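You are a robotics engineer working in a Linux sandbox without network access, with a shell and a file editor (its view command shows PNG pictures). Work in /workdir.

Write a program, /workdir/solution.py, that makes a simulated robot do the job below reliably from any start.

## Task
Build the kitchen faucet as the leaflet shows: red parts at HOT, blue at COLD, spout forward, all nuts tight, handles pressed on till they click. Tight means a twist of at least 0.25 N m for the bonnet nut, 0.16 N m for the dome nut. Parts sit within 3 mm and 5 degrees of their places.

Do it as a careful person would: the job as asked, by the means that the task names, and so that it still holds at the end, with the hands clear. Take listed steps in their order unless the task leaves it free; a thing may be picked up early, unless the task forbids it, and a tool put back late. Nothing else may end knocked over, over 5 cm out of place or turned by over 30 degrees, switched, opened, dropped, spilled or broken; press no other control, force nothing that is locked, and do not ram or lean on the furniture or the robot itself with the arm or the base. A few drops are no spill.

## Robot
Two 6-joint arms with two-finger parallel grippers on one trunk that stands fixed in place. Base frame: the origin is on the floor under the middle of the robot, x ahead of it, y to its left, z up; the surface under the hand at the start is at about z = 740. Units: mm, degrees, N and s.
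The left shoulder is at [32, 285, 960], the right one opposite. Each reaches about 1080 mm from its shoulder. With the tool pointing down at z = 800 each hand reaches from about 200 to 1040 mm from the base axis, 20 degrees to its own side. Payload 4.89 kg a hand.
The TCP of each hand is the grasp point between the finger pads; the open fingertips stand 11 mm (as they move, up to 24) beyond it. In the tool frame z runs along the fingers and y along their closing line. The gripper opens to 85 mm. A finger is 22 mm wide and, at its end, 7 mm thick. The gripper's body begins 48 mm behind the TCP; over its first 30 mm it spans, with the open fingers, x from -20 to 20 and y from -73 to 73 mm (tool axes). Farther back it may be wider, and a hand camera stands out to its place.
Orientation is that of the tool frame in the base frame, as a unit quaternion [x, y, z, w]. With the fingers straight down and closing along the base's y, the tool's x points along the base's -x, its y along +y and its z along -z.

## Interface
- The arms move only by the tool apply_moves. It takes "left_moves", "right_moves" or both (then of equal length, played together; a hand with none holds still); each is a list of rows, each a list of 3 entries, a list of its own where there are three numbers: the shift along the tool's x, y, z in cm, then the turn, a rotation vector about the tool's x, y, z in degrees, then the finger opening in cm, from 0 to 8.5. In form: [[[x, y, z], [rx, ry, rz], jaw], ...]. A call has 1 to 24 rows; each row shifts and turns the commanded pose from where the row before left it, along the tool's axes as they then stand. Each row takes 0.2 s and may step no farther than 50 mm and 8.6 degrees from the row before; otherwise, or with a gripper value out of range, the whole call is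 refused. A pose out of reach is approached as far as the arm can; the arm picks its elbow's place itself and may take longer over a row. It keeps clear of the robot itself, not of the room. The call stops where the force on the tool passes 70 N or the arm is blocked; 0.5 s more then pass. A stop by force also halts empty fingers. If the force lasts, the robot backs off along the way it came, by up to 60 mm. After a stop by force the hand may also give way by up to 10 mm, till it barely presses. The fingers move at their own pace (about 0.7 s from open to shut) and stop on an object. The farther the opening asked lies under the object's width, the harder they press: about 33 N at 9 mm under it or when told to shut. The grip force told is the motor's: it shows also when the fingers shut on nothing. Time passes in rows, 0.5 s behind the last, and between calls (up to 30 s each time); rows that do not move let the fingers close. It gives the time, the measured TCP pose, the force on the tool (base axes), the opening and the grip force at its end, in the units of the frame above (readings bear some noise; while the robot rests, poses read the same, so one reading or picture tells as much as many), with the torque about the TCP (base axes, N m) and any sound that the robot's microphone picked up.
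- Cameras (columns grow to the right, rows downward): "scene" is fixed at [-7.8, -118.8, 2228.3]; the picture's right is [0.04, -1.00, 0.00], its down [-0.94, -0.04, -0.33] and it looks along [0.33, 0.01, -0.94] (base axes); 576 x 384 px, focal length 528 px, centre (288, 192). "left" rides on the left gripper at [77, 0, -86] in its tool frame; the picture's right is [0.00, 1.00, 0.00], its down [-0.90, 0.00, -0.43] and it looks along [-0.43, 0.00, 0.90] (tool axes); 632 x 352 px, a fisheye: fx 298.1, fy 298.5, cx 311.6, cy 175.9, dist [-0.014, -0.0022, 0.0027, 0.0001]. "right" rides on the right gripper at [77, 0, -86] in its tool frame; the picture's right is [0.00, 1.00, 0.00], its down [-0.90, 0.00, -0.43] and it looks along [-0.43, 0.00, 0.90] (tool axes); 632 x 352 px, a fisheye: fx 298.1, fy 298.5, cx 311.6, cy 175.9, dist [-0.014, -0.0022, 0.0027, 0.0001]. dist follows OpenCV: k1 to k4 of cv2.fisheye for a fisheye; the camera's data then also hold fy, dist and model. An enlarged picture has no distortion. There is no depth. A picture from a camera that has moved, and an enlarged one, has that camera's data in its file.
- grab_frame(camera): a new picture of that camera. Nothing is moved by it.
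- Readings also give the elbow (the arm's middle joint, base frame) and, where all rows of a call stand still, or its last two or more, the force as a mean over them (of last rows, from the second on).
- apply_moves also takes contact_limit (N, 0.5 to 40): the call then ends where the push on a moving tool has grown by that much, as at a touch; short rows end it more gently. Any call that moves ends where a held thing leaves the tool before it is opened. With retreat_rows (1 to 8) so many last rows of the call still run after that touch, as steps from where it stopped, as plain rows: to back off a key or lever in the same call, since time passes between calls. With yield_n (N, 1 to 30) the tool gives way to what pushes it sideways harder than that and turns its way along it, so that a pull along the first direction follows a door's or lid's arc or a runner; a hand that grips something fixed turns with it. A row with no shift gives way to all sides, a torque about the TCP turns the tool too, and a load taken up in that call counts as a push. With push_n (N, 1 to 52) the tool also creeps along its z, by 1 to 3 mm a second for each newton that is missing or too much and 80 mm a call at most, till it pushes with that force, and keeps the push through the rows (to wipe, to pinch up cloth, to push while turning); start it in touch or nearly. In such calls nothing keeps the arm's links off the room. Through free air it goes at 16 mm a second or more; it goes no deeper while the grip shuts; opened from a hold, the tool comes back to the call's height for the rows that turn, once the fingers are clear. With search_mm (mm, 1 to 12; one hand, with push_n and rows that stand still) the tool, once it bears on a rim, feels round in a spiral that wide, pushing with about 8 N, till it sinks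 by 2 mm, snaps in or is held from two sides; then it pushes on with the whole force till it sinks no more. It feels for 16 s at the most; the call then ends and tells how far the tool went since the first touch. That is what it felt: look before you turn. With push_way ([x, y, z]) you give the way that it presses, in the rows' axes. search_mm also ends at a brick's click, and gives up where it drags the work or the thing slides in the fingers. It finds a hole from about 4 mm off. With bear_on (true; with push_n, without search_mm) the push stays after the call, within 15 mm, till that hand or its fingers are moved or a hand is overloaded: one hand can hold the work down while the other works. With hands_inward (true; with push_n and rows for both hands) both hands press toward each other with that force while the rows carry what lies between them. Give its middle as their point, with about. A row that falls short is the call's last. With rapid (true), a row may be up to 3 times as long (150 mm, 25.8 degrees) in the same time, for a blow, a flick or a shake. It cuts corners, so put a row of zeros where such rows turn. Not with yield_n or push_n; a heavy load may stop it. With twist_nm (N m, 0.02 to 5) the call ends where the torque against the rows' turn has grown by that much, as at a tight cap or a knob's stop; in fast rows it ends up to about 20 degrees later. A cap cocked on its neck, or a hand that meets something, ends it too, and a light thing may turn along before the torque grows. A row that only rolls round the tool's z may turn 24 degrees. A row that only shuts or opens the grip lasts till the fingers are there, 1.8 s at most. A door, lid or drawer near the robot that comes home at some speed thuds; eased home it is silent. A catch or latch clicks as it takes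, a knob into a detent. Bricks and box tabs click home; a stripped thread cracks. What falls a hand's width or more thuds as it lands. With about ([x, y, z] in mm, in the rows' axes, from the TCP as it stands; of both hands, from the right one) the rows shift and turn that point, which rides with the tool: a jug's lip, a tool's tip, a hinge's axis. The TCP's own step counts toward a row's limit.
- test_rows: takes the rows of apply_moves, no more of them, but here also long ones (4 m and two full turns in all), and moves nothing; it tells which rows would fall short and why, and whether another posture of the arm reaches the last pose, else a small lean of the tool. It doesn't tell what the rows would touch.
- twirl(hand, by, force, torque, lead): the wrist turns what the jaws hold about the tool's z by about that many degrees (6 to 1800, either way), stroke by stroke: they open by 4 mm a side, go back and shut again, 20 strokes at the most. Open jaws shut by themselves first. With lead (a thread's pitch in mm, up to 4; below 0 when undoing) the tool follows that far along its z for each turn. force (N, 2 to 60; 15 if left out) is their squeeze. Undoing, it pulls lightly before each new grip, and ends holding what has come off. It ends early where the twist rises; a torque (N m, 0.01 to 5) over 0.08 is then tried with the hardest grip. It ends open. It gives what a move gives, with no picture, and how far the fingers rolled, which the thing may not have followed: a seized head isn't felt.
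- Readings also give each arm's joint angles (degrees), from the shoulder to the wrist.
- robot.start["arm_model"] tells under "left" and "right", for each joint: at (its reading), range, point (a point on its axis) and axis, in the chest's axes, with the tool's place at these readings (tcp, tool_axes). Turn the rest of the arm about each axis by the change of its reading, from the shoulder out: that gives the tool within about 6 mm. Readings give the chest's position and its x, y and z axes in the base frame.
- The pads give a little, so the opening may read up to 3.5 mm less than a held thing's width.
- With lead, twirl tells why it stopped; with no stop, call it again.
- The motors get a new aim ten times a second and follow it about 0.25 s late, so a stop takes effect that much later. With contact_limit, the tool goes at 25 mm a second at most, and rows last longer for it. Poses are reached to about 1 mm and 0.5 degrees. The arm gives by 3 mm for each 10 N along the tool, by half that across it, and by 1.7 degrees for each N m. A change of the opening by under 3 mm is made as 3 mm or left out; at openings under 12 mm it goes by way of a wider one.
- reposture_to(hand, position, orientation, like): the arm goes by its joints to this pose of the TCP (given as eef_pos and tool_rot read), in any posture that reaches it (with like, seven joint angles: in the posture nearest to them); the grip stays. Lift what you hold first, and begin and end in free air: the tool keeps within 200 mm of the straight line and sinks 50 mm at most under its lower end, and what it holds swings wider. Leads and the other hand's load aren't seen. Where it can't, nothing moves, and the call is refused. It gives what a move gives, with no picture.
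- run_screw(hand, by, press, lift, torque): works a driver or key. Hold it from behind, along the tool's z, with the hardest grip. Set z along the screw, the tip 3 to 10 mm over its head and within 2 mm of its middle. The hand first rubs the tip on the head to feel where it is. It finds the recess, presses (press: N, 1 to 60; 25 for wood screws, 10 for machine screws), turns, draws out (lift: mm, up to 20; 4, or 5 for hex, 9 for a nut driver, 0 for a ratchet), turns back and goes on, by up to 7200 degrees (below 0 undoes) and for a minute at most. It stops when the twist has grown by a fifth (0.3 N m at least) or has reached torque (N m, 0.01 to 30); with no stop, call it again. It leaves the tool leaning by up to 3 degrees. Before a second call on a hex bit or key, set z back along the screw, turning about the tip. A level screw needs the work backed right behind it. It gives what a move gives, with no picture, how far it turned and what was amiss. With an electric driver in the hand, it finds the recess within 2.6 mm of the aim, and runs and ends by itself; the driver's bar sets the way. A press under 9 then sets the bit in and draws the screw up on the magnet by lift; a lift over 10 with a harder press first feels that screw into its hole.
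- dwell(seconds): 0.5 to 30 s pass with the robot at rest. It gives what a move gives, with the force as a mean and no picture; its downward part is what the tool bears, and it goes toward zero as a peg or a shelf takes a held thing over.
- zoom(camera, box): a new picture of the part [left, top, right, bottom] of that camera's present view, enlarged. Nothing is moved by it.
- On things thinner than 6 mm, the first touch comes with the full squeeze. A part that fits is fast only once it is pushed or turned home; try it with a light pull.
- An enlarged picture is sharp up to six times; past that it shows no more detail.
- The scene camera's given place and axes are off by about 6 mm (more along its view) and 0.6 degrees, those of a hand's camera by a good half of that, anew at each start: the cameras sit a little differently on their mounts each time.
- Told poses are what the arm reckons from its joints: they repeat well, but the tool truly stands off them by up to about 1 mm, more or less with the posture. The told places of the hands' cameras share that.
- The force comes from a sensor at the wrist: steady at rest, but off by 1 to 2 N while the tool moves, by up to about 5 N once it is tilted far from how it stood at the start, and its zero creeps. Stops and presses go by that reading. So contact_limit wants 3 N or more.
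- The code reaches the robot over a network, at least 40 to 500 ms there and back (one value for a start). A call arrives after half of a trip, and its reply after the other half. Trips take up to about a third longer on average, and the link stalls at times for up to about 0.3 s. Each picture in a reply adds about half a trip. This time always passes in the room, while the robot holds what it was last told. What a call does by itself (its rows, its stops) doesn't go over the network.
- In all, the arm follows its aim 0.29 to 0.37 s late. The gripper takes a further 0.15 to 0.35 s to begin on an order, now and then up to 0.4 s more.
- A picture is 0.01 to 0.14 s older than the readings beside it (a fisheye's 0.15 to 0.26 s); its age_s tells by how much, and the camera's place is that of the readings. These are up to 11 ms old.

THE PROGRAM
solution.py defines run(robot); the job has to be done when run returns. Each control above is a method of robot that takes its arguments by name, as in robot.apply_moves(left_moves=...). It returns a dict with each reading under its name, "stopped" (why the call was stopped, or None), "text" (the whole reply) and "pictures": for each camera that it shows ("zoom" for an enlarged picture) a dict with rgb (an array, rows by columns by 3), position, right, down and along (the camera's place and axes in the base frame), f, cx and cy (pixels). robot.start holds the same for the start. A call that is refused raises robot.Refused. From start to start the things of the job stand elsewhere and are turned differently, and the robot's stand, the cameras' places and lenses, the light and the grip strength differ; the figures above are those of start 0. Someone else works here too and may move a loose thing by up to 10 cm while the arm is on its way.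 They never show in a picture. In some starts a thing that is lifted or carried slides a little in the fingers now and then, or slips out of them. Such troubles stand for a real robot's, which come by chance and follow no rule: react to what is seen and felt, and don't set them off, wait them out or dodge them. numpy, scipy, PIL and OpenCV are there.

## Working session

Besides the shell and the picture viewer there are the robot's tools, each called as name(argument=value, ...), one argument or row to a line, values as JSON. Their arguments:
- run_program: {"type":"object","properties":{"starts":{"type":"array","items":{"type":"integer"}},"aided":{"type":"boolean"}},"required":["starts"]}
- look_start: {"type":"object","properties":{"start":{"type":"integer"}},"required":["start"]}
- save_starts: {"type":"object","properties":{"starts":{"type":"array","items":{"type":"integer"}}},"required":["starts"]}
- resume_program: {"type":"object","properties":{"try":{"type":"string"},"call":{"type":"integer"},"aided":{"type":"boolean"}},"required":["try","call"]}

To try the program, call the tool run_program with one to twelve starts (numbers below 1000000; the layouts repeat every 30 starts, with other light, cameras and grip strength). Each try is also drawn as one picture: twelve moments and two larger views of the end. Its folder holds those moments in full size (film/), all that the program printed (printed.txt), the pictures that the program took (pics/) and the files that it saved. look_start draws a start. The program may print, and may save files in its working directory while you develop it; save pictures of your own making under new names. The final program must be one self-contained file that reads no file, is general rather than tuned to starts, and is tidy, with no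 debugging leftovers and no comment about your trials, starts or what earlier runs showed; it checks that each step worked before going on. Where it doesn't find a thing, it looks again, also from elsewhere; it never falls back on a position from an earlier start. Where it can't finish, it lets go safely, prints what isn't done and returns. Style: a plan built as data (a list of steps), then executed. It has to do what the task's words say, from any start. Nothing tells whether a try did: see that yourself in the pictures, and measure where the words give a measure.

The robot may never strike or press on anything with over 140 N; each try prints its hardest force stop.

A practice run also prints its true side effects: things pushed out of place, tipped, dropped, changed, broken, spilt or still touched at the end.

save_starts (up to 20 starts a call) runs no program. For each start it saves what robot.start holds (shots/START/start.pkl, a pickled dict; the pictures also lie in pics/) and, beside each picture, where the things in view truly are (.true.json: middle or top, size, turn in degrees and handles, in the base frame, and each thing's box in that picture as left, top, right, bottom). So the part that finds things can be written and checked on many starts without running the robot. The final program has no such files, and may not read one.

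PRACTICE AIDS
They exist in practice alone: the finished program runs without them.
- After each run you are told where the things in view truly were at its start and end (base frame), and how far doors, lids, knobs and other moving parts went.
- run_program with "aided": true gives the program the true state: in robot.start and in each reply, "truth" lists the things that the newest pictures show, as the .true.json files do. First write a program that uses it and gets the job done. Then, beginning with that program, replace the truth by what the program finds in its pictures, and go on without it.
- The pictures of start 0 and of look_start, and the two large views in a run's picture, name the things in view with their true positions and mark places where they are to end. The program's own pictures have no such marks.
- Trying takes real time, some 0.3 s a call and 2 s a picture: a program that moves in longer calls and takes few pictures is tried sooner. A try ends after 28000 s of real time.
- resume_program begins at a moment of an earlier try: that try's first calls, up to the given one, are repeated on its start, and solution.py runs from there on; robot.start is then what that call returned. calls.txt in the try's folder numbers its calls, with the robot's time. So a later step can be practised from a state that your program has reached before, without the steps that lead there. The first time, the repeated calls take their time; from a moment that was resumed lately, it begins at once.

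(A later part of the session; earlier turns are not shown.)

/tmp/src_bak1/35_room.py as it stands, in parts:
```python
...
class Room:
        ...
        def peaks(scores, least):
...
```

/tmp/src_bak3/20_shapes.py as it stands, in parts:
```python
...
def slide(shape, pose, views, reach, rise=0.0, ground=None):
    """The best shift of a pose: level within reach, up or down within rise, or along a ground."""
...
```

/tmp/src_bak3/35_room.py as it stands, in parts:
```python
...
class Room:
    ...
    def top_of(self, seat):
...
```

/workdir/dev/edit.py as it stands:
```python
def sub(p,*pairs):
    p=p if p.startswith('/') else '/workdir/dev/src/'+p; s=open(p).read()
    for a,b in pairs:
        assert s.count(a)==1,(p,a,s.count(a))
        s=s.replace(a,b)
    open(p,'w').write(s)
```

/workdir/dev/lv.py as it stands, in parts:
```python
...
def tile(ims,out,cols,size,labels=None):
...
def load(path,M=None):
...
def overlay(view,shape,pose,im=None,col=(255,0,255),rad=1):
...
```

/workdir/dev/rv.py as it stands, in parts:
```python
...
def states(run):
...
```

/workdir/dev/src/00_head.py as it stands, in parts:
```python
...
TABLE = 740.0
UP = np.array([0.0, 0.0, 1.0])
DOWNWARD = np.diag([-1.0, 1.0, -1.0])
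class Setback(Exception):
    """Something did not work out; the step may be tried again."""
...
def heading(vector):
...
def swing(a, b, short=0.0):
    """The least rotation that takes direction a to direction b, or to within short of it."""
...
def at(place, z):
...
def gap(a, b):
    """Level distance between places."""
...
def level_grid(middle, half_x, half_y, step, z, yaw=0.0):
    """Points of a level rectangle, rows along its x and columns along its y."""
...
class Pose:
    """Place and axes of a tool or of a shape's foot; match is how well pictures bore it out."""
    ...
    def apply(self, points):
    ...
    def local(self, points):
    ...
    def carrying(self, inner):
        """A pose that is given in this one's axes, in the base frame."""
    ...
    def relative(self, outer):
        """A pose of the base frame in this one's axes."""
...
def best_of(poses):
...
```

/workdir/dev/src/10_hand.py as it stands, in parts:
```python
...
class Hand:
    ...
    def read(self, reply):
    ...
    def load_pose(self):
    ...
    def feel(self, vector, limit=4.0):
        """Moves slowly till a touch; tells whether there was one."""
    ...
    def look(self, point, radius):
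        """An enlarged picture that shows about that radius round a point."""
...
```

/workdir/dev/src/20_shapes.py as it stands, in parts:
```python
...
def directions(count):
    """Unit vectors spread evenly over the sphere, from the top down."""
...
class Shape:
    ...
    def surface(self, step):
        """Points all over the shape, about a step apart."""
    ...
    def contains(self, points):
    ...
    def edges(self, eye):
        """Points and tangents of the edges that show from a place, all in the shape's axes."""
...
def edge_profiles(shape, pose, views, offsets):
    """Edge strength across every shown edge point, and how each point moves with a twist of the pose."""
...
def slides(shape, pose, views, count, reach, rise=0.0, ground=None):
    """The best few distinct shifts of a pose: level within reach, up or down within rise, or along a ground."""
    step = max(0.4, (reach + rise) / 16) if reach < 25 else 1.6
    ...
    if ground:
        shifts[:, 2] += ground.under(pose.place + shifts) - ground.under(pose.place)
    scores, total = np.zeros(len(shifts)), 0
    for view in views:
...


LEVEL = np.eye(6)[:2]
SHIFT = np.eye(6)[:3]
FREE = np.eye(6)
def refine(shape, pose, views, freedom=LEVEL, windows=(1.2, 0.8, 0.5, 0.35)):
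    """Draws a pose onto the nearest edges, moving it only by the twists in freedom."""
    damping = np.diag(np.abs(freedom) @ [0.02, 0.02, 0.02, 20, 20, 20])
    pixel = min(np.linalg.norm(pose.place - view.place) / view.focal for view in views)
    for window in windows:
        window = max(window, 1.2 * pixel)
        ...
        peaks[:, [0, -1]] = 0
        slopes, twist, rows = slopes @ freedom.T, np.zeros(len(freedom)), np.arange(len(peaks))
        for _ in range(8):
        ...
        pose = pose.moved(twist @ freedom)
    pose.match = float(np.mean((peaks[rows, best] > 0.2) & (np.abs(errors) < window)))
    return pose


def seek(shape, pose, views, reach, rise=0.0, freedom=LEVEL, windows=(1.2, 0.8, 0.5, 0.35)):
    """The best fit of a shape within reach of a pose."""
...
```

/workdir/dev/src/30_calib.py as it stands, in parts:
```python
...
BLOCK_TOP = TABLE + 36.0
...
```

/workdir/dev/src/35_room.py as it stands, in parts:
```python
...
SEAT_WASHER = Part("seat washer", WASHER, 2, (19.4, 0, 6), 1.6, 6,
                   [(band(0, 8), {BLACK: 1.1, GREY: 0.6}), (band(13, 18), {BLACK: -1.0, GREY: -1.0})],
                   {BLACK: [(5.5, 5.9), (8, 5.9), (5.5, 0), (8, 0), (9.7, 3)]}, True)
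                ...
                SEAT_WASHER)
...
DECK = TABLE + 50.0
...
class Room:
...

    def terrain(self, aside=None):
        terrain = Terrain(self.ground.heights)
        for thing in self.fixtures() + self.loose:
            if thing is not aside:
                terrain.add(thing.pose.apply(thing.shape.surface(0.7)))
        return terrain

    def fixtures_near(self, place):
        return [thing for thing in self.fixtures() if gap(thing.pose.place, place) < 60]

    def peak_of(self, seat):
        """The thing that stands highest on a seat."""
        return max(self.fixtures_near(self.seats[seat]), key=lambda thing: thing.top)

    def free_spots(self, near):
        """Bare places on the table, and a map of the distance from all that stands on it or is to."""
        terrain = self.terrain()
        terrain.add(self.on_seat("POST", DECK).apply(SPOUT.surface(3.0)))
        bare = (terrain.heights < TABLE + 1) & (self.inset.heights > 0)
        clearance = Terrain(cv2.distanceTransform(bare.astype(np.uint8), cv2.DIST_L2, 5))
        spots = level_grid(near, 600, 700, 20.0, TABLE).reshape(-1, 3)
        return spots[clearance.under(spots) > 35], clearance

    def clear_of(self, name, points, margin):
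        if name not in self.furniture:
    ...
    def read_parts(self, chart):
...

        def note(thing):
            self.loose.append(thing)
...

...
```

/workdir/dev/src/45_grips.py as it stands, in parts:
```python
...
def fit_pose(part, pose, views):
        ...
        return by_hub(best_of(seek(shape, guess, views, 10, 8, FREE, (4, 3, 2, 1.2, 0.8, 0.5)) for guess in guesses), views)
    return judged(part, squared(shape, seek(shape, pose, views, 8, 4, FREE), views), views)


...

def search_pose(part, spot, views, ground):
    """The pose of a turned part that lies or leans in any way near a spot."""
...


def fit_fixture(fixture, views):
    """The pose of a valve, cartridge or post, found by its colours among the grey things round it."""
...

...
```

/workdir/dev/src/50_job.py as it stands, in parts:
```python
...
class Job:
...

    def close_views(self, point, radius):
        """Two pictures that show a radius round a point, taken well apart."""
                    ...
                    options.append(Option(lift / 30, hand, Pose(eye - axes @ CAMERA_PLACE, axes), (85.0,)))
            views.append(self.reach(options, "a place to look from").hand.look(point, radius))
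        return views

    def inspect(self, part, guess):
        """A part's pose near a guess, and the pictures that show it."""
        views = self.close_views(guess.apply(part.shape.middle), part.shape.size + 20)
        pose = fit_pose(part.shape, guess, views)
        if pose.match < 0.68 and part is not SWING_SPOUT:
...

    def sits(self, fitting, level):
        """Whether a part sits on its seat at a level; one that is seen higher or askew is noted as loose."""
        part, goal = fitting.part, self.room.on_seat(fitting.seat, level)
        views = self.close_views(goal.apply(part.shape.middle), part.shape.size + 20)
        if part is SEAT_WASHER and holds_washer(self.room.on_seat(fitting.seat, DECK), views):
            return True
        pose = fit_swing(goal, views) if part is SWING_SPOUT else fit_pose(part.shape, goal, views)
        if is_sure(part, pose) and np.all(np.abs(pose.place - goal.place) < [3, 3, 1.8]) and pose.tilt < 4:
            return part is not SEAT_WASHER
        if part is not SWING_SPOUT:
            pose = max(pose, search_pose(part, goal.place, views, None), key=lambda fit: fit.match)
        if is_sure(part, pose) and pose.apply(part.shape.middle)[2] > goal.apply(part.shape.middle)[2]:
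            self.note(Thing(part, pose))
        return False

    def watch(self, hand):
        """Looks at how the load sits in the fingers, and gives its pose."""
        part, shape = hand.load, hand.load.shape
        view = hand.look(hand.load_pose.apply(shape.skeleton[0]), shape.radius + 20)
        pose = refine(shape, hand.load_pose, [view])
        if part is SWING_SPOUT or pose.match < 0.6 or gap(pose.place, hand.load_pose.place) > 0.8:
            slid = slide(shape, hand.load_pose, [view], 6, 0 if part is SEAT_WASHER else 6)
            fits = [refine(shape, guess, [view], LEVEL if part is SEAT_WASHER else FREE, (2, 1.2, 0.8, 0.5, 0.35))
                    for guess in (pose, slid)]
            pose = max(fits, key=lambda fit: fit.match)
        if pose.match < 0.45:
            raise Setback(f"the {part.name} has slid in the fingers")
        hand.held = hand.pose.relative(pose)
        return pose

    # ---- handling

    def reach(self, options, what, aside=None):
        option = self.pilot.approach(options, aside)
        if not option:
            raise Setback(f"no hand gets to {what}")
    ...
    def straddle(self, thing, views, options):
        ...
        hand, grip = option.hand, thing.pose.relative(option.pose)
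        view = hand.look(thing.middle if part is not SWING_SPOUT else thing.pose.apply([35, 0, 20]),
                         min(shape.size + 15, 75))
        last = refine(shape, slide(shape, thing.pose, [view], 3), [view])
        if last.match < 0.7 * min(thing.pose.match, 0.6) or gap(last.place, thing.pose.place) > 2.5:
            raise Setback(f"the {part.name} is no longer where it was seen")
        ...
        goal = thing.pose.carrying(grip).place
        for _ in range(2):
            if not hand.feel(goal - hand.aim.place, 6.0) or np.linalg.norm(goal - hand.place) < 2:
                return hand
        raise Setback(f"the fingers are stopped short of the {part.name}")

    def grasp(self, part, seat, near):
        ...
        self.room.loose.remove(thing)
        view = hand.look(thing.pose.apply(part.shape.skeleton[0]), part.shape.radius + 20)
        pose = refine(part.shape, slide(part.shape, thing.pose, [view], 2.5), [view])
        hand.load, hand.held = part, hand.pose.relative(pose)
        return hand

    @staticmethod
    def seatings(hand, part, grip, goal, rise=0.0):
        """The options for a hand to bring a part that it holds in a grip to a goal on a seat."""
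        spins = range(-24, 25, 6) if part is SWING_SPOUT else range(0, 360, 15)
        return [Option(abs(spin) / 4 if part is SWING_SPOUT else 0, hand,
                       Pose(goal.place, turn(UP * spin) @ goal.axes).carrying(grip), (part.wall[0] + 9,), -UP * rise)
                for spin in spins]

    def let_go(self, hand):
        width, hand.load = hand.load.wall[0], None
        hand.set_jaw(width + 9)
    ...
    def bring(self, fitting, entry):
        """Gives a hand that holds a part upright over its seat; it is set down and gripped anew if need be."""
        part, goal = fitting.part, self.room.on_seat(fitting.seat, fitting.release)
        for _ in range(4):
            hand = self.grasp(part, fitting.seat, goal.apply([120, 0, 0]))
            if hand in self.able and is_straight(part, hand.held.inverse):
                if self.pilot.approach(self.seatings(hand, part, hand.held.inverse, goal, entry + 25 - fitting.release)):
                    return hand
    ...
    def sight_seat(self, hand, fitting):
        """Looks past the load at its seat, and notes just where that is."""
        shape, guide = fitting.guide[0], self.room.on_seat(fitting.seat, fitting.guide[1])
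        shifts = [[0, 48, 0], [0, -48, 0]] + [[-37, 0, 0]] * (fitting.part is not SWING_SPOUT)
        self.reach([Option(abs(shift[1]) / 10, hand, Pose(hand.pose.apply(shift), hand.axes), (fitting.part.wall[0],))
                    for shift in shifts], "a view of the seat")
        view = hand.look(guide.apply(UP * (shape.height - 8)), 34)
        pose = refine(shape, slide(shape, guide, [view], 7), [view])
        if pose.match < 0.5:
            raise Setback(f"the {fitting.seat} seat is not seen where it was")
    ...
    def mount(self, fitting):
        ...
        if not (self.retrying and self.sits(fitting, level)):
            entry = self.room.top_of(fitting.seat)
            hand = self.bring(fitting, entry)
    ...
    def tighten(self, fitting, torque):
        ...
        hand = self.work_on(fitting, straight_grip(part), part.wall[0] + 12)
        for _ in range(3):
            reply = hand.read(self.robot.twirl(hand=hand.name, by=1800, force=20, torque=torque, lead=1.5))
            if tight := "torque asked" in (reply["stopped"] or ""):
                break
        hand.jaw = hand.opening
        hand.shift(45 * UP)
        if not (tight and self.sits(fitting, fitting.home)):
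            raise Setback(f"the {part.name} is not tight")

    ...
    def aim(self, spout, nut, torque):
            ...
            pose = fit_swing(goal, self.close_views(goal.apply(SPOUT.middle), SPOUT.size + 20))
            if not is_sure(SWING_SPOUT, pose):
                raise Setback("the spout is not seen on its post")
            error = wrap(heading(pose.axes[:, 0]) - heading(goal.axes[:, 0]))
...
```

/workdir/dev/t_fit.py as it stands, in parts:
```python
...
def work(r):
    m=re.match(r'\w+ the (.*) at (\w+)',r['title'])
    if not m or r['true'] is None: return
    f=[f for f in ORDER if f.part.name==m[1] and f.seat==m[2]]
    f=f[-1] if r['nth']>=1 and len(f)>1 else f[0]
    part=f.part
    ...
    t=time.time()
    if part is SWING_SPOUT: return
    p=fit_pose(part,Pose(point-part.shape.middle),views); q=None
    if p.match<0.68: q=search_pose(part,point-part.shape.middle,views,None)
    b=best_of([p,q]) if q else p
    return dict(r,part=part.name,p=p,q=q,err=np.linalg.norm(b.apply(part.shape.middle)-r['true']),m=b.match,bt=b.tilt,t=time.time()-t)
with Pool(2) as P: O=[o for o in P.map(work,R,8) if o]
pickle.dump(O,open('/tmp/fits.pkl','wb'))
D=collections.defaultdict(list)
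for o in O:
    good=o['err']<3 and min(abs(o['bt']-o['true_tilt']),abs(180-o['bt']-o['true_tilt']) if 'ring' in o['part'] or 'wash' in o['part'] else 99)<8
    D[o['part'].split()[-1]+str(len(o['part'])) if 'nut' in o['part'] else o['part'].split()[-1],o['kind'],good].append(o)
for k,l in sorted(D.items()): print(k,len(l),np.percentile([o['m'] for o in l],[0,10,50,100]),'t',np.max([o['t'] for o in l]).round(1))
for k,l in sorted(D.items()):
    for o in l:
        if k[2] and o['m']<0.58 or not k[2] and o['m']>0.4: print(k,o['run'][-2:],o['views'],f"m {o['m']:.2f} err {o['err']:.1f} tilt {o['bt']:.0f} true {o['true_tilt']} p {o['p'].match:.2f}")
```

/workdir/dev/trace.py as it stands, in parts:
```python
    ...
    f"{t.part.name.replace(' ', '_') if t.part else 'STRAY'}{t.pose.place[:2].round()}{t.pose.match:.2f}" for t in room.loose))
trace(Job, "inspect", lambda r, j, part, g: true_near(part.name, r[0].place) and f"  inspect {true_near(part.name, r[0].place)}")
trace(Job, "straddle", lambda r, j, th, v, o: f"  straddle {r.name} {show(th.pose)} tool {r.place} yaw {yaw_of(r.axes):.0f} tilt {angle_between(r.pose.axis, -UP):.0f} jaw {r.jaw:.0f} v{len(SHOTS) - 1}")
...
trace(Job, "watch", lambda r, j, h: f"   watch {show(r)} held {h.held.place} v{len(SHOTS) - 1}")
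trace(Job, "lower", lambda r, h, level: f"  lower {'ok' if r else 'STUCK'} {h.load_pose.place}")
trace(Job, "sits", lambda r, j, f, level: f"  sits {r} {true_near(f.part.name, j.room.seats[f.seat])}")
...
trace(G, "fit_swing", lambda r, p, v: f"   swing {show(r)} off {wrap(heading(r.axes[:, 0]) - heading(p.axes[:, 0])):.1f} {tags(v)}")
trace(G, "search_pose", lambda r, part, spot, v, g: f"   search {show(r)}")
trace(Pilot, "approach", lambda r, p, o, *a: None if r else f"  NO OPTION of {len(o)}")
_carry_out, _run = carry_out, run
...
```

View /tmp/s.png

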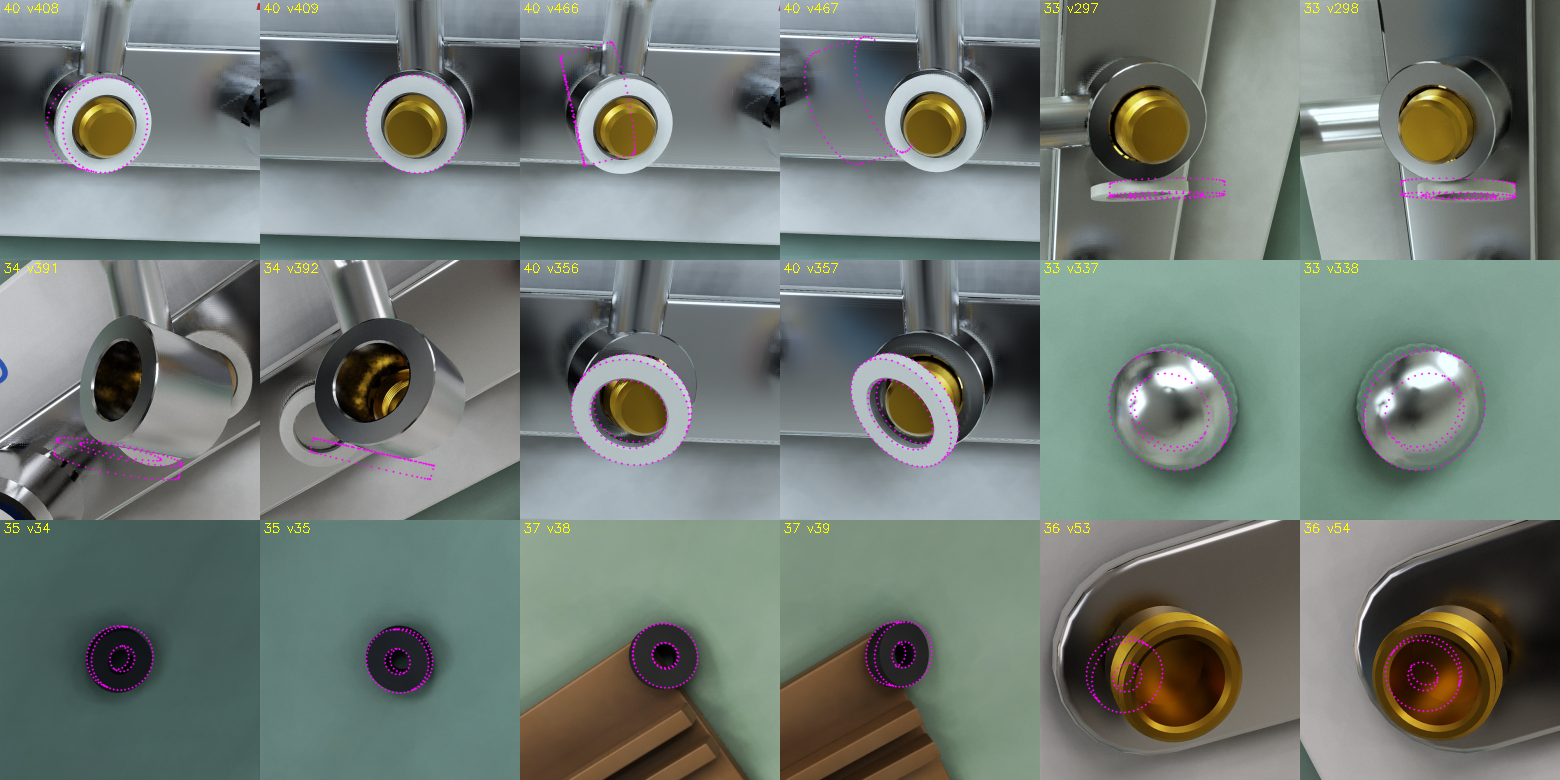

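```bash
cd /workdir; python3 - <<'E'
import sys; sys.path.insert(0,'dev')
from edit import sub
sub('20_shapes.py',
('''        shifts[:, 2] += ground.under(pose.place + shifts) - ground.under(pose.place)
''','''        points = pose.apply(shape.surface(4.0))
        points = points[::len(points) // 100 + 1]
        shifts[:, 2] = np.max(ground.under(points + shifts[:, None]) - points[:, 2], 1)
'''),
('or along a ground."""','or resting on a ground."""'))
sub('35_room.py',
('''    def terrain(self, aside=None):
        terrain = Terrain(self.ground.heights)
        for thing in self.fixtures() + self.loose:
            if thing is not aside:
                terrain.add(thing.pose.apply(thing.shape.surface(0.7)))
        return terrain
''','''    def terrain(self, aside=None):
        terrain = Terrain(self.ground.heights)
        for thing in self.fixtures() + self.loose:
            if thing is not aside:
                terrain.add(thing.pose.apply(thing.shape.surface(0.7)))
        return terrain

    def footing(self):
        """The terrain that a loose part may have come to rest on."""
        terrain = Terrain(self.ground.heights)
        for thing in self.fixtures():
            terrain.add(thing.pose.apply(thing.shape.core.surface(0.7)))
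        return terrain

    def bears(self, shape, pose):
        """Whether a shape could rest in a pose: on the furniture or a fixture, and not sunk into it."""
        def sunk(points):
            return sum(thing.shape.core.contains(thing.pose.local(points)).mean() for thing in self.fixtures())

        points = pose.apply(shape.surface(2.0))
        heights = points[:, 2] - self.ground.under(points)
        floor = TABLE if self.clear_of("body", pose.place, -shape.size) else BLOCK_TOP
        return (heights.min() < 3 or sunk(points - 3 * UP) > 0) and sunk(points) < 0.12 and points[:, 2].min() > floor - 4
'''))
s=open('dev/src/45_grips.py').read()
a=s.index('def search_pose('); b=s.index('def fit_fixture(')
s=s[:a]+'''def search_poses(part, spot, views, ground, reach):
    """The likeliest poses of a turned part that lies or leans in any way within reach of a spot."""
    shape, spot = part.shape, at(spot, ground.under(level_grid(spot, 12, 12, 2.0, TABLE)).max())
    guesses = [judged(part, slides(shape, lying(shape, swing(UP, axis), spot), views, 1, reach, 0, ground)[0], views)
               for axis in directions(130) if axis[2] > -0.1 or not part.reversible]
    for guess in sorted(guesses, key=lambda guess: -guess.match)[:10]:
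        pose = seek(shape, guess, views, 4, 6, FREE, (2, 1.5, 1.2, 0.8, 0.5, 0.35))
        if part.reversible and pose.tilt > 90:
            pose = pose.carrying(Pose(UP * shape.height, DOWNWARD, pose.match))
        yield judged(part, squared(shape, pose, views), views)


'''+s[b:]
open('dev/src/45_grips.py','w').write(s)

s=open('dev/src/50_job.py').read()
a=s.index('    def inspect('); b=s.index('    def note(')
s=s[:a]+'''    def inspect(self, part, guess, reach=12.0):
        """A loose part's pose within reach of a guess, and the pictures that show it."""
        shape = part.shape
        views = self.close_views(guess.apply(shape.middle), shape.size + reach + 8)
        pose = fit_pose(part, guess, views)
        if part is not SWING_SPOUT:
            pose.match *= self.room.bears(shape, pose)
            if pose.match < 0.85:
                others = search_poses(part, guess.apply(shape.middle), views, self.room.footing(), reach)
                pose = best_of([pose] + [other for other in others
                                         if other.match > pose.match + 0.04 and self.room.bears(shape, other)])
        return pose, views

    def candidates(self, part, near):
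        """Things that may be a loose part of a kind, the likeliest first; in between it is looked for anew."""
        def known(kinds):
            return sorted((thing for thing in self.room.loose + self.hints if thing.part in kinds), key=lambda thing: (
                thing.part is not part, thing in self.hints, self.room.clear_of("body", thing.middle, 0),
                gap(thing.middle, near)))

        yield from known([part])[:1]
        self.survey()
        yield from known([part, None])
        for seat in self.room.seats if part is not SWING_SPOUT else ():
            pose, _ = self.inspect(part, self.room.on_seat(seat, DECK), 72.0)
            if pose.match > 0.4:
                yield Thing(part, pose)
        self.survey()
        yield from known([part, None, *TURNED_PARTS])

    def locate(self, part, near):
        """A loose part of a kind, seen closely."""
        for thing in self.candidates(part, near):
            pose, views = self.inspect(part, thing.pose)
            if is_sure(part, pose) and not self.room.is_fixture(Thing(part, pose)):
                return self.note(Thing(part, pose), thing), views
        raise Setback(f"no {part.name} is found")

'''+s[b:]
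a=s.index('    def sits('); b=s.index('    # ---- handling')
s=s[:a]+'''    def sits(self, fitting, level):
        """Whether a part sits on its seat at a level; one that is seen there in another way is noted as loose."""
        part, core, goal = fitting.part, fitting.part.shape.core, self.room.on_seat(fitting.seat, level)
        views = self.close_views(goal.apply(core.middle), core.size + 20)
        if part is SEAT_WASHER:
            if holds_washer(fit_fixture(self.room.peak_of(fitting.seat), views), views):
                return True
        else:
            pose = judged(part, seek(core, goal, views, 5, 2, FREE), views)
            if is_sure(part, pose) and np.all(np.abs(pose.place - goal.place) < [4.5, 4.5, 1.8]) and pose.tilt < 6:
                return True
        if fitting not in self.room.mounted:
            pose, _ = self.inspect(part, goal, 30.0)
            if is_sure(part, pose) and not self.room.is_fixture(Thing(part, pose)):
                self.note(Thing(part, pose))
        return False

    def watch(self, hand):
        """Looks at how the load sits in the fingers, and gives its pose."""
        part, shape, guess = hand.load, hand.load.shape, hand.load_pose
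        views = [self.look(hand, guess.apply(shape.core.middle), shape.radius + 20)]
        if part is SWING_SPOUT:
            pose = by_hub(seek(shape, guess, views, 6, 6, FREE, (2, 1.2, 0.8, 0.5, 0.35)), views)
        else:
            pose = refine(shape, guess, views)
            if pose.match < 0.6 or gap(pose.place, guess.place) > 0.8:
                rise, freedom = (0, LEVEL) if part is SEAT_WASHER else (6, FREE)
                slid = seek(shape, guess, views, 6, rise, freedom, (2, 1.2, 0.8, 0.5, 0.35))
                pose = slid if slid.match > pose.match + 0.08 else pose
        if pose.match < 0.42:
            raise Setback(f"the {part.name} has slid in the fingers")
        hand.held = hand.pose.relative(pose)
        return pose

'''+s[b:]
open('dev/src/50_job.py','w').write(s)
sub('35_room.py',
('''    def peak_of(''','''    def is_fixture(self, thing):
        return any(other.part is thing.part and np.linalg.norm(other.middle - thing.middle) < 6 for other in self.fixtures())

    def peak_of('''))
sub('50_job.py',
('''    def close_views(''','''    def look(self, hand, point, radius):
        view = hand.look(point, radius)
        view.screens = self.room.fixtures_near(point)
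        return view

    def close_views('''),
('''views.append(self.reach(options, "a place to look from").hand.look(point, radius))''',
 '''views.append(self.look(self.reach(options, "a place to look from").hand, point, radius))'''),
('''        view = hand.look(thing.middle if part is not SWING_SPOUT else thing.pose.apply([35, 0, 20]),
                         min(shape.size + 15, 75))
        last = refine(shape, slide(shape, thing.pose, [view], 3), [view])
''','''        self.pilot.tried.append(option)
        view = self.look(hand, thing.pose.apply(shape.core.middle), min(shape.size + 15, 75))
        last = judged(part, seek(shape.core, thing.pose, [view], 3), [view])
'''),
('''        for _ in range(2):
            if not hand.feel(goal - hand.aim.place, 6.0) or np.linalg.norm(goal - hand.place) < 2:
                return hand
        raise Setback(f"the fingers are stopped short of the {part.name}")
''','''        for _ in range(3):
            hand.feel(goal - hand.aim.place, 6.0)
            if np.linalg.norm(goal - hand.place) < 1:
                break
        if np.linalg.norm(goal - hand.place) > 2:
            raise Setback(f"the fingers are stopped short of the {part.name}")
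        return hand
'''),
('''        view = hand.look(thing.pose.apply(part.shape.skeleton[0]), part.shape.radius + 20)
        pose = refine(part.shape, slide(part.shape, thing.pose, [view], 2.5), [view])
        hand.load, hand.held = part, hand.pose.relative(pose)
''','''        view = self.look(hand, thing.pose.apply(part.shape.core.middle), part.shape.radius + 20)
        hand.load, hand.held = part, hand.pose.relative(seek(part.shape.core, thing.pose, [view], 2.5))
'''),
('''        part, goal = fitting.part, self.room.on_seat(fitting.seat, fitting.release)
        for _ in range(4):''','''        part, goal = fitting.part, self.room.on_seat(fitting.seat, fitting.release + 3)
        for _ in range(4):'''),
('entry + 25 - fitting.release','entry + 25 - goal.place[2]'),
('''        shape, guide = fitting.guide[0], self.room.on_seat(fitting.seat, fitting.guide[1])
        shifts = [[0, 48, 0], [0, -48, 0]] + [[-37, 0, 0]] * (fitting.part is not SWING_SPOUT)
''','''        peak = self.room.peak_of(fitting.seat)
        shifts = [[0, 58, 0], [0, -58, 0]] + [[-37, 0, 0]] * (fitting.part is not SWING_SPOUT)
'''),
('''        view = hand.look(guide.apply(UP * (shape.height - 8)), 34)
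        pose = refine(shape, slide(shape, guide, [view], 7), [view])
        if pose.match < 0.5:''','''        view = self.look(hand, at(peak.middle, peak.top - 8), 34)
        view.screens.append(Thing(hand.load, hand.load_pose))
        pose = fit_fixture(peak, [view])
        if pose.match < 0.48:'''),
('''    @staticmethod
    def lower(hand, level):
        """Lets the load down till its foot is at a level or is stuck; tells whether it got there."""
        while True:
            before = hand.load_pose.place[2]
            hand.feel(UP * (level - before))
            now = hand.load_pose.place[2]
            if now < level + 1.8 or now > before - 1.5:
                return now < level + 1.8
''','''    def lower(self, hand, level):
        """Lets the load down till its foot is at a level or is stuck; tells whether it got there."""
        while True:
            before = hand.load_pose.place[2]
            hand.feel(UP * (level - before))
            now = self.watch(hand).place[2]
            if now < level + 2.5 or now > before - 1.5:
                return now < level + 2.5
'''),
('entry = self.room.top_of(fitting.seat)','entry = self.room.peak_of(fitting.seat).top'),
('fit_pose(part.shape, guess, views)','fit_pose(part, guess, views)'),
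('''            if not is_sure(SWING_SPOUT, pose):
                raise''','''            if pose.match < 0.15:
                raise'''))
E
python3 - <<'E'
s=open('/workdir/dev/trace.py').read()
s=s.replace('''trace(Job, "inspect", lambda r, j, part, g: true_near(part.name, r[0].place) and f"  inspect {true_near(part.name, r[0].place)}")''',
'''trace(Job, "inspect", lambda r, j, part, g, *a: f"  inspect {show(r[0])} {true_near(part.name, r[0].place)}")''')
s=s.replace('''trace(Job, "lower", lambda r, h, level:''','''trace(Job, "lower", lambda r, j, h, level:''')
s=s.replace('''trace(G, "search_pose", lambda r, part, spot, v, g: f"   search {show(r)}")\n''','''trace(G, "fit_fixture", lambda r, f, v: f"   fixture {show(r)} moved {gap(r.place, f.pose.place):.1f} {tags(v)}")
import sys
trace(G, "judged", lambda r, part, p, v: sys._getframe(2).f_code.co_name in ("sits", "straddle") and f"   {sys._getframe(2).f_code.co_name}? {show(r)} raw {p.match:.2f} {tags(v)}")
''')
open('/workdir/dev/trace.py','w').write(s)
s=open('/workdir/dev/t_fit.py').read()
a=s.index("    if part is SWING_SPOUT: return"); b=s.index("    return dict(r,")
s=s[:a]+'''    if part is SWING_SPOUT: return
    room.furniture={k:Pose(*p) for k,p in st['furniture'].items()}; room.ground=Terrain()
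    for name, pose in room.furniture.items():
        for x, y, half_x, half_y, height in BLOCKS[name]:
            room.ground.add(level_grid(pose.apply([x, y, 0]), half_x, half_y, 0.7, TABLE + height, heading(pose.axes[:, 0])))
    job=Job.__new__(Job); job.room=room; job.close_views=lambda *a: views
    q=None; p=None
    if r['kind']=='sits':
        p=judged(part, seek(part.shape, Pose(point-part.shape.middle), views, 5, 2, FREE), views)
        if not (is_sure(part,p) and np.all(np.abs(p.place-point+part.shape.middle)<[4.5,4.5,1.8]) and p.tilt<6):
            if part is SEAT_WASHER and holds_washer(fit_fixture(room.peak_of(f.seat),views),views): return
            r=dict(r,kind='notsits'); p=job.inspect(part,Pose(point-part.shape.middle),30)[0]
    else: p=job.inspect(part,Pose(point-part.shape.middle))[0]
    b=p
'''+s[b:]
open('/workdir/dev/t_fit.py','w').write(s)
E
cd dev; time python3 t_fit.py
```

```text
('cartridge', 'inspect', np.True_) 14 [0.66 0.69 0.73 0.76] t 5.0
('cartridge', 'sits', np.True_) 14 [0.64 0.66 0.78 0.84] t 0.3
('cover', 'inspect', np.True_) 19 [0.79 0.82 0.85 0.9 ] t 5.4
('cover', 'notsits', np.False_) 5 [0.33 0.34 0.41 0.52] t 6.9
('cover', 'sits', np.True_) 14 [0.73 0.84 0.87 0.91] t 0.3
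('handle', 'inspect', np.True_) 25 [0.62 0.7  0.75 0.87] t 5.5
('handle', 'notsits', np.False_) 8 [0.   0.   0.   0.07] t 7.4
('handle', 'sits', np.True_) 28 [0.6  0.65 0.68 0.72] t 0.3
('nut10', 'inspect', np.True_) 15 [0.68 0.69 0.78 0.82] t 4.9
('nut10', 'notsits', np.False_) 1 [0.14 0.14 0.14 0.14] t 5.9
('nut10', 'sits', np.True_) 28 [0.65 0.7  0.79 0.88] t 0.3
('nut8', 'inspect', np.True_) 6 [0.88 0.88 0.9  0.95] t 0.2
('nut8', 'notsits', np.False_) 5 [0.58 0.6  0.65 0.72] t 5.1
('ring', 'inspect', np.False_) 7 [0.41 0.43 0.53 0.94] t 3.5
('ring', 'inspect', np.True_) 21 [0.78 0.8  0.88 0.95] t 3.6
('ring', 'notsits', np.False_) 15 [0.   0.32 0.71 0.89] t 4.1
('ring', 'notsits', np.True_) 1 [0. 0. 0. 0.] t 4.0
('ring', 'sits', np.True_) 12 [0.62 0.64 0.7  0.83] t 0.2
('washer', 'inspect', np.False_) 6 [0.   0.   0.09 0.69] t 2.8
('washer', 'inspect', np.True_) 27 [0.8  0.92 0.95 0.99] t 2.7
('washer', 'notsits', np.False_) 14 [0. 0. 0. 0.] t 3.7
('cover', 'notsits', np.False_) 38 (216, 217) m 0.45 err 221.7 tilt 51 true 0.0 p 0.45
('cover', 'notsits', np.False_) 38 (305, 306) m 0.41 err 199.5 tilt 37 true 0.0 p 0.41
('cover', 'notsits', np.False_) 40 (103, 104) m 0.52 err 332.9 tilt 119 true 0.0 p 0.52
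('nut8', 'notsits', np.False_) 40 (408, 409) m 0.72 err 297.5 tilt 87 true 0.0 p 0.72
('nut8', 'notsits', np.False_) 40 (437, 438) m 0.62 err 293.9 tilt 75 true 0.0 p 0.62
('nut8', 'notsits', np.False_) 40 (466, 467) m 0.65 err 290.3 tilt 84 true 0.0 p 0.65
('nut8', 'notsits', np.False_) 40 (495, 496) m 0.58 err 293.2 tilt 80 true 0.0 p 0.58
('nut8', 'notsits', np.False_) 40 (524, 525) m 0.69 err 291.4 tilt 85 true 0.0 p 0.69
('ring', 'inspect', np.False_) 33 (337, 338) m 0.53 err 417.6 tilt 21 true 2.0 p 0.53
('ring', 'inspect', np.False_) 34 (357, 358) m 0.44 err 47.3 tilt 87 true 0.0 p 0.44
('ring', 'inspect', np.False_) 34 (374, 375) m 0.46 err 49.8 tilt 84 true 0.0 p 0.46
('ring', 'inspect', np.False_) 34 (391, 392) m 0.57 err 43.3 tilt 46 true 0.0 p 0.57
('ring', 'inspect', np.False_) 34 (408, 409) m 0.58 err 53.8 tilt 80 true 11.0 p 0.58
('ring', 'inspect', np.False_) 34 (425, 426) m 0.41 err 32.1 tilt 79 true 11.0 p 0.41
('ring', 'inspect', np.False_) 40 (317, 318) m 0.94 err 136.3 tilt 0 true 1.0 p 0.94
('ring', 'notsits', np.False_) 33 (175, 176) m 0.74 err 43.2 tilt 88 true 1.0 p 0.74
('ring', 'notsits', np.False_) 33 (212, 213) m 0.61 err 44.0 tilt 89 true 1.0 p 0.61
('ring', 'notsits', np.False_) 33 (241, 242) m 0.77 err 39.7 tilt 89 true 1.0 p 0.77
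('ring', 'notsits', np.False_) 33 (297, 298) m 0.89 err 32.2 tilt 65 true 2.0 p 0.89
('ring', 'notsits', np.False_) 33 (311, 312) m 0.85 err 31.4 tilt 64 true 2.0 p 0.85
('ring', 'notsits', np.False_) 34 (355, 356) m 0.66 err 51.8 tilt 69 true 0.0 p 0.66
('ring', 'notsits', np.False_) 34 (372, 373) m 0.63 err 55.5 tilt 73 true 0.0 p 0.63
('ring', 'notsits', np.False_) 34 (389, 390) m 0.76 err 49.0 tilt 66 true 0.0 p 0.76
('ring', 'notsits', np.False_) 34 (406, 407) m 0.44 err 47.6 tilt 65 true 0.0 p 0.44
('ring', 'notsits', np.False_) 34 (423, 424) m 0.46 err 49.3 tilt 62 true 0.0 p 0.46
('ring', 'notsits', np.False_) 40 (315, 316) m 0.76 err 42.5 tilt 80 true 1.0 p 0.76
('ring', 'notsits', np.False_) 40 (334, 335) m 0.71 err 40.7 tilt 80 true 1.0 p 0.71
('ring', 'notsits', np.False_) 40 (356, 357) m 0.84 err 42.5 tilt 29 true 2.0 p 0.84
('ring', 'notsits', np.True_) 40 (378, 379) m 0.00 err 1.4 tilt 6 true 177.0 p 0.00
('washer', 'inspect', np.False_) 35 (34, 35) m 0.69 err 1.2 tilt 11 true 0.0 p 0.69
real	5m27.586s
user	10m41.249s
sys	0m2.308s
```

```bash
cd /workdir/dev; cat > v_fit.py <<'E'
from rv import *
O=pickle.load(open('/tmp/fits.pkl','rb'))
P={p.name:p for p in TURNED_PARTS}
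ims=[];lab=[]
for a in sys.argv[1:]:
    r,k=a.split(':'); k=int(k)
    o=[o for o in O if o['run'][-2:]==r and o['views'][0]==k][0]
    b=o['p']
    print(r,k,b.place,b.tilt,o['true'])
    for j in o['views']:
        v=view(o['run'],j); ims.append(overlay(v,P[o['part']].shape,b,rad=2)); lab.append(f'{r} v{j}')
tile(ims,'/tmp/s.png',6,260,lab)
E
python3 v_fit.py 40:408 40:524 33:175 33:241 33:297 34:389 40:315 40:378 40:103
```

```text
40 408 [513.63  -5.65 827.86] 86.52763999968501 [473. 277. 751.]
40 524 [514.22  -1.87 843.22] 84.89867362308232 [449. 263. 751.]
33 175 [486.54 -20.45 809.3 ] 88.32888599956952 [515. -50. 792.]
33 241 [486.83 -22.55 801.63] 88.52924098355284 [516. -50. 792.]
33 297 [518.53 -77.15 804.94] 64.52232903527066 [516. -50. 792.]
34 389 [599.51 -49.35 835.94] 66.4514538667149 [597. -31. 792.]
40 315 [513.86  42.75 806.94] 80.24779108676711 [546.  17. 792.]
40 378 [545.6   16.42 823.75] 6.325959568751763 [545.  16. 827.]
40 103 [542.66 127.94 863.01] 118.55739864165513 [452. 418. 758.]
```

View /tmp/s.png

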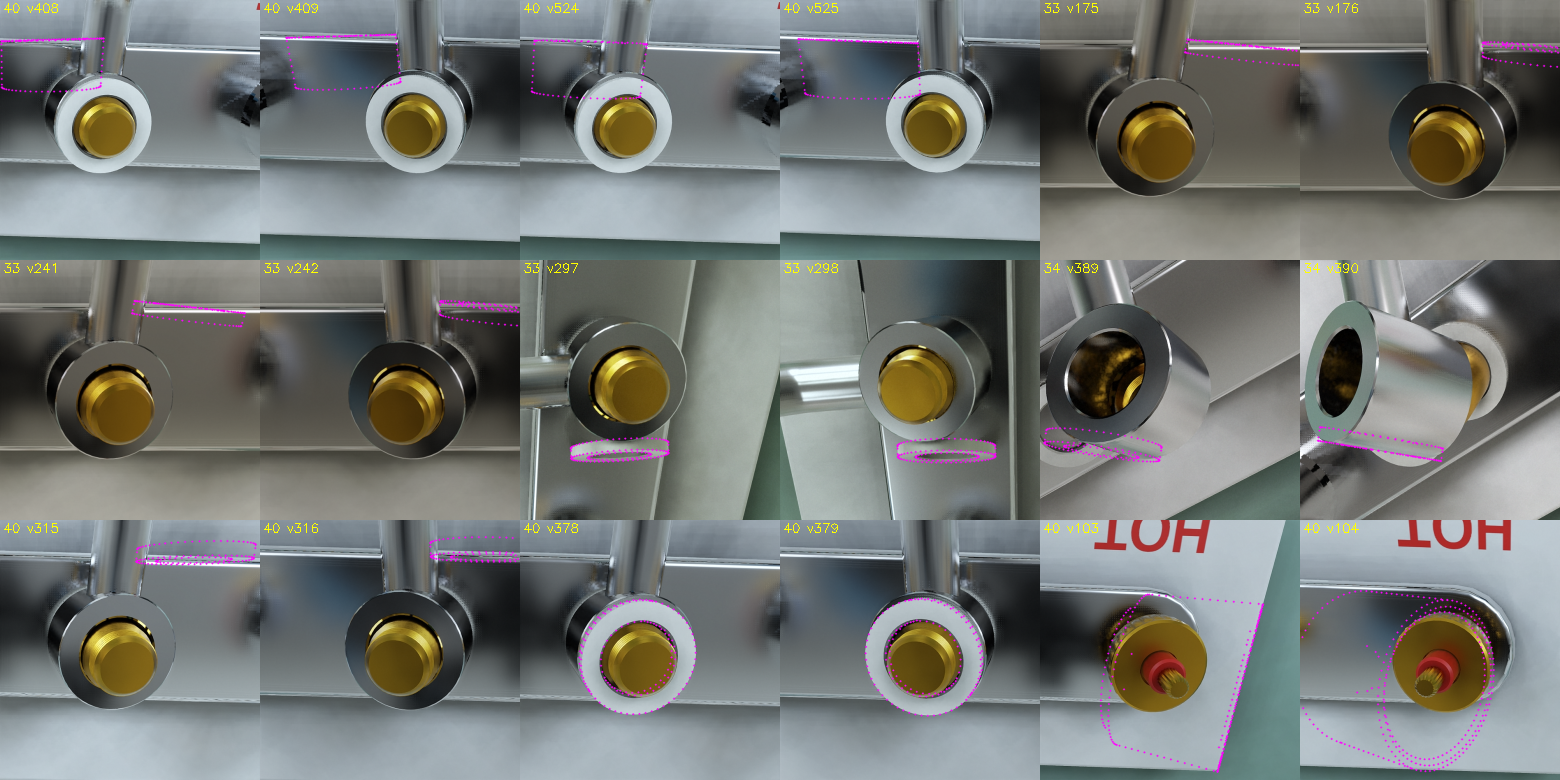

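```bash
cd /workdir; python3 - <<'E'
import sys; sys.path.insert(0,'dev')
from edit import sub
sub('20_shapes.py',
('''    """Draws a pose onto the nearest edges, moving it only by the twists in freedom."""''',
'''    """Draws a pose onto the nearest edges, moving it only by the twists in freedom.

    Its match is the share of the edge points that are met, with all directions counting alike.
    """'''),
('''        slopes, twist, rows = slopes @ freedom.T,''','''        ways = np.round(heading(slopes) / 30).astype(int) % 6
        slopes, twist, rows = slopes @ freedom.T,'''),
('''    pose.match = float(np.mean((peaks[rows, best] > 0.2) & (np.abs(errors) < window)))
''','''    met = (peaks[rows, best] > 0.2) & (np.abs(errors) < window)
    pose.match = float(np.average(met, weights=1 / np.maximum(np.bincount(ways)[ways], 8)))
'''))
sub('45_grips.py',
('''    return judged(part, squared(shape, seek(shape, pose, views, 8, 4, FREE), views), views)
''','''    upright = judged(part, seek(shape, Pose(pose.place), views, 8, 4, SHIFT), views)
    free = judged(part, squared(shape, seek(shape, pose, views, 8, 4, FREE), views), views)
    return free if free.match > upright.match + 0.03 else upright
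'''))
sub('50_job.py',
('''            pose = judged(part, seek(core, goal, views, 5, 2, FREE), views)
            if is_sure(part, pose) and np.all(np.abs(pose.place - goal.place) < [4.5, 4.5, 1.8]) and pose.tilt < 6:
                return True
''','''            for freedom in (SHIFT, FREE):
                pose = judged(part, seek(core, goal, views, 5, 2, freedom), views)
                if is_sure(part, pose) and np.all(np.abs(pose.place - goal.place) < [4.5, 4.5, 1.8]) and pose.tilt < 6:
                    return True
'''),
('''            if is_sure(part, pose) and not self.room.is_fixture(Thing(part, pose)):
                self.note(Thing(part, pose))
''','''            if pose.match > 0.65 and not self.room.is_fixture(Thing(part, pose)):
                self.note(Thing(part, pose))
'''))
s=open('dev/t_fit.py').read()
s=s.replace("views, 5, 2, FREE), views)","views, 5, 2, SHIFT), views)")
s=s.replace("    if not m or r['true'] is None: return\n","    if not m or r['true'] is None: return\n    if r['kind']=='inspect' and r['views'][0]%3 and 'wash' not in m[1] and 'ring' not in m[1]: return\n")
open('dev/t_fit.py','w').write(s)
E
cd dev; time python3 t_fit.py
```

```text
('cartridge', 'inspect', np.True_) 3 [0.69 0.7  0.73 0.73] t 5.2
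('cartridge', 'sits', np.True_) 14 [0.62 0.66 0.77 0.84] t 0.3
('cover', 'inspect', np.True_) 2 [0.89 0.89 0.89 0.9 ] t 0.4
('cover', 'notsits', np.False_) 5 [0.36 0.37 0.4  0.48] t 7.2
('cover', 'sits', np.True_) 14 [0.76 0.82 0.84 0.91] t 0.4
('handle', 'inspect', np.True_) 9 [0.7  0.71 0.75 0.82] t 5.7
('handle', 'notsits', np.False_) 8 [0.   0.   0.   0.15] t 7.6
('handle', 'sits', np.True_) 28 [0.58 0.65 0.68 0.72] t 0.3
('nut10', 'inspect', np.True_) 6 [0.75 0.76 0.8  0.81] t 5.1
('nut10', 'notsits', np.False_) 1 [0.14 0.14 0.14 0.14] t 6.4
('nut10', 'sits', np.True_) 28 [0.66 0.7  0.79 0.88] t 0.3
('nut8', 'inspect', np.True_) 1 [0.91 0.91 0.91 0.91] t 0.3
('nut8', 'notsits', np.False_) 5 [0.59 0.59 0.6  0.71] t 5.3
('ring', 'inspect', np.False_) 7 [0.48 0.48 0.51 0.94] t 3.7
('ring', 'inspect', np.True_) 21 [0.78 0.8  0.88 0.95] t 3.7
('ring', 'notsits', np.False_) 15 [0.   0.32 0.64 0.9 ] t 4.3
('ring', 'sits', np.True_) 13 [0.62 0.64 0.72 0.8 ] t 0.2
('washer', 'inspect', np.False_) 5 [0.   0.   0.07 0.27] t 2.9
('washer', 'inspect', np.True_) 28 [0.73 0.92 0.95 0.99] t 2.9
('washer', 'notsits', np.False_) 14 [0. 0. 0. 0.] t 3.8
('cover', 'notsits', np.False_) 38 (216, 217) m 0.46 err 221.7 tilt 51 true 0.0 p 0.46
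('cover', 'notsits', np.False_) 38 (305, 306) m 0.48 err 206.9 tilt 105 true 0.0 p 0.48
('cover', 'notsits', np.False_) 40 (103, 104) m 0.40 err 333.8 tilt 119 true 0.0 p 0.40
('nut8', 'notsits', np.False_) 40 (408, 409) m 0.60 err 299.7 tilt 78 true 0.0 p 0.60
('nut8', 'notsits', np.False_) 40 (437, 438) m 0.66 err 293.9 tilt 75 true 0.0 p 0.66
('nut8', 'notsits', np.False_) 40 (466, 467) m 0.71 err 290.3 tilt 84 true 0.0 p 0.71
('nut8', 'notsits', np.False_) 40 (495, 496) m 0.59 err 293.2 tilt 80 true 0.0 p 0.59
('nut8', 'notsits', np.False_) 40 (524, 525) m 0.60 err 291.5 tilt 85 true 0.0 p 0.60
('ring', 'inspect', np.False_) 33 (337, 338) m 0.53 err 417.6 tilt 21 true 2.0 p 0.53
('ring', 'inspect', np.False_) 34 (357, 358) m 0.51 err 52.7 tilt 82 true 0.0 p 0.51
('ring', 'inspect', np.False_) 34 (374, 375) m 0.48 err 49.8 tilt 84 true 0.0 p 0.48
('ring', 'inspect', np.False_) 34 (391, 392) m 0.60 err 43.3 tilt 46 true 0.0 p 0.60
('ring', 'inspect', np.False_) 34 (408, 409) m 0.50 err 52.9 tilt 81 true 11.0 p 0.50
('ring', 'inspect', np.False_) 34 (425, 426) m 0.49 err 31.8 tilt 78 true 11.0 p 0.49
('ring', 'inspect', np.False_) 40 (317, 318) m 0.94 err 136.3 tilt 0 true 1.0 p 0.94
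('ring', 'notsits', np.False_) 33 (175, 176) m 0.60 err 43.2 tilt 88 true 1.0 p 0.60
('ring', 'notsits', np.False_) 33 (212, 213) m 0.60 err 44.0 tilt 89 true 1.0 p 0.60
('ring', 'notsits', np.False_) 33 (241, 242) m 0.69 err 39.7 tilt 89 true 1.0 p 0.69
('ring', 'notsits', np.False_) 33 (297, 298) m 0.90 err 32.2 tilt 65 true 2.0 p 0.90
('ring', 'notsits', np.False_) 33 (311, 312) m 0.83 err 31.4 tilt 64 true 2.0 p 0.83
('ring', 'notsits', np.False_) 34 (355, 356) m 0.64 err 51.8 tilt 69 true 0.0 p 0.64
('ring', 'notsits', np.False_) 34 (372, 373) m 0.72 err 55.5 tilt 73 true 0.0 p 0.72
('ring', 'notsits', np.False_) 34 (389, 390) m 0.72 err 49.0 tilt 66 true 0.0 p 0.72
('ring', 'notsits', np.False_) 34 (406, 407) m 0.45 err 48.3 tilt 64 true 0.0 p 0.45
('ring', 'notsits', np.False_) 34 (423, 424) m 0.47 err 49.3 tilt 62 true 0.0 p 0.47
('ring', 'notsits', np.False_) 40 (315, 316) m 0.62 err 42.5 tilt 80 true 1.0 p 0.62
('ring', 'notsits', np.False_) 40 (334, 335) m 0.65 err 39.5 tilt 80 true 1.0 p 0.65
('ring', 'notsits', np.False_) 40 (356, 357) m 0.85 err 42.5 tilt 29 true 2.0 p 0.85
real	3m47.437s
user	7m22.203s
sys	0m1.899s
```

```bash
cd /workdir/dev; cat > t_meas.py <<'E'
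from pairs import *
import collections
O=pickle.load(open('/tmp/fits.pkl','rb'))
P={p.name:p for p in TURNED_PARTS}
ORDER=[s[2] for s in PLAN if s[1] is Job.mount]
D=collections.defaultdict(list)
for o in O:
    if o['m']<0.4: continue
    good=o['err']<3 or o['m']>0.8
    m=re.match(r'\w+ the (.*) at (\w+)',o['title'])
    f=[f for f in ORDER if f.part.name==m[1] and f.seat==m[2]]; f=f[-1] if o['nth']>=1 and len(f)>1 else f[0]
    views=[view(o['run'],k) for k in o['views']]
    st=[s for s in states(o['run']) if s['call']<views[0].info['call']][-1]
    room=Room(); room.seats=st['seats']; room.mounted=ORDER[:ORDER.index(f)]
    for v in views: v.screens=room.fixtures_near(views[0].info['point'])
    offsets=np.linspace(-1.05,1.05,31)
    s,sl=edge_profiles(P[o['part']].shape,o['p'],views,offsets)
    peaks = s - ndimage.grey_opening(s, size=(1, 21)); peaks *= s >= ndimage.maximum_filter1d(s, 3, axis=1); peaks[:, [0, -1]] = 0
    ways = np.round(heading(sl) / 30).astype(int) % 6; w=1/np.maximum(np.bincount(ways)[ways],8)
    pk=peaks[:,10:21].max(1); pk2=peaks[:,12:19].max(1)
    tot=sum(len(P[o['part']].shape.edges(o['p'].local(v.place))[0]) for v in views)
    D[o['part'].split()[-1]+str(len(o['part'])) if 'nut' in o['part'] else o['part'].split()[-1],good].append([np.average(pk>t,weights=w) for t in (0.2,0.3,0.4,0.5)]+[np.average(pk2>0.3,weights=w),len(s)/tot])
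for k,l in sorted(D.items()):
    print(k,len(l),'min' if k[1] else 'max',(np.min(l,0) if k[1] else np.max(l,0)),'med',np.median(l,0))
E
python3 t_meas.py
```

```text
('cartridge', np.True_) 17 min [0.63 0.43 0.24 0.14 0.38 0.88] med [0.77 0.55 0.38 0.23 0.53 0.99]
('cover', False) 3 max [0.52 0.33 0.26 0.18 0.27 0.98] med [0.51 0.25 0.15 0.12 0.2  0.9 ]
('cover', np.True_) 16 min [0.78 0.7  0.61 0.51 0.59 0.83] med [0.87 0.78 0.71 0.6  0.74 0.85]
('handle', np.True_) 37 min [0.62 0.4  0.28 0.22 0.32 1.  ] med [0.7  0.53 0.39 0.29 0.51 1.  ]
('nut10', np.True_) 34 min [0.66 0.52 0.32 0.2  0.46 0.88] med [0.8  0.64 0.46 0.29 0.59 0.91]
('nut8', False) 5 max [0.68 0.59 0.4  0.22 0.47 1.  ] med [0.64 0.4  0.28 0.21 0.33 1.  ]
('nut8', np.True_) 1 min [0.92 0.84 0.74 0.55 0.74 1.  ] med [0.92 0.84 0.74 0.55 0.74 1.  ]
('ring', False) 16 max [0.77 0.68 0.5  0.44 0.51 1.  ] med [0.63 0.47 0.28 0.18 0.35 0.96]
('ring', np.True_) 38 min [0.62 0.53 0.47 0.4  0.5  0.58] med [0.85 0.74 0.63 0.5  0.68 1.  ]
('washer', np.True_) 28 min [0.74 0.65 0.55 0.4  0.61 1.  ] med [0.96 0.88 0.76 0.59 0.84 1.  ]
```

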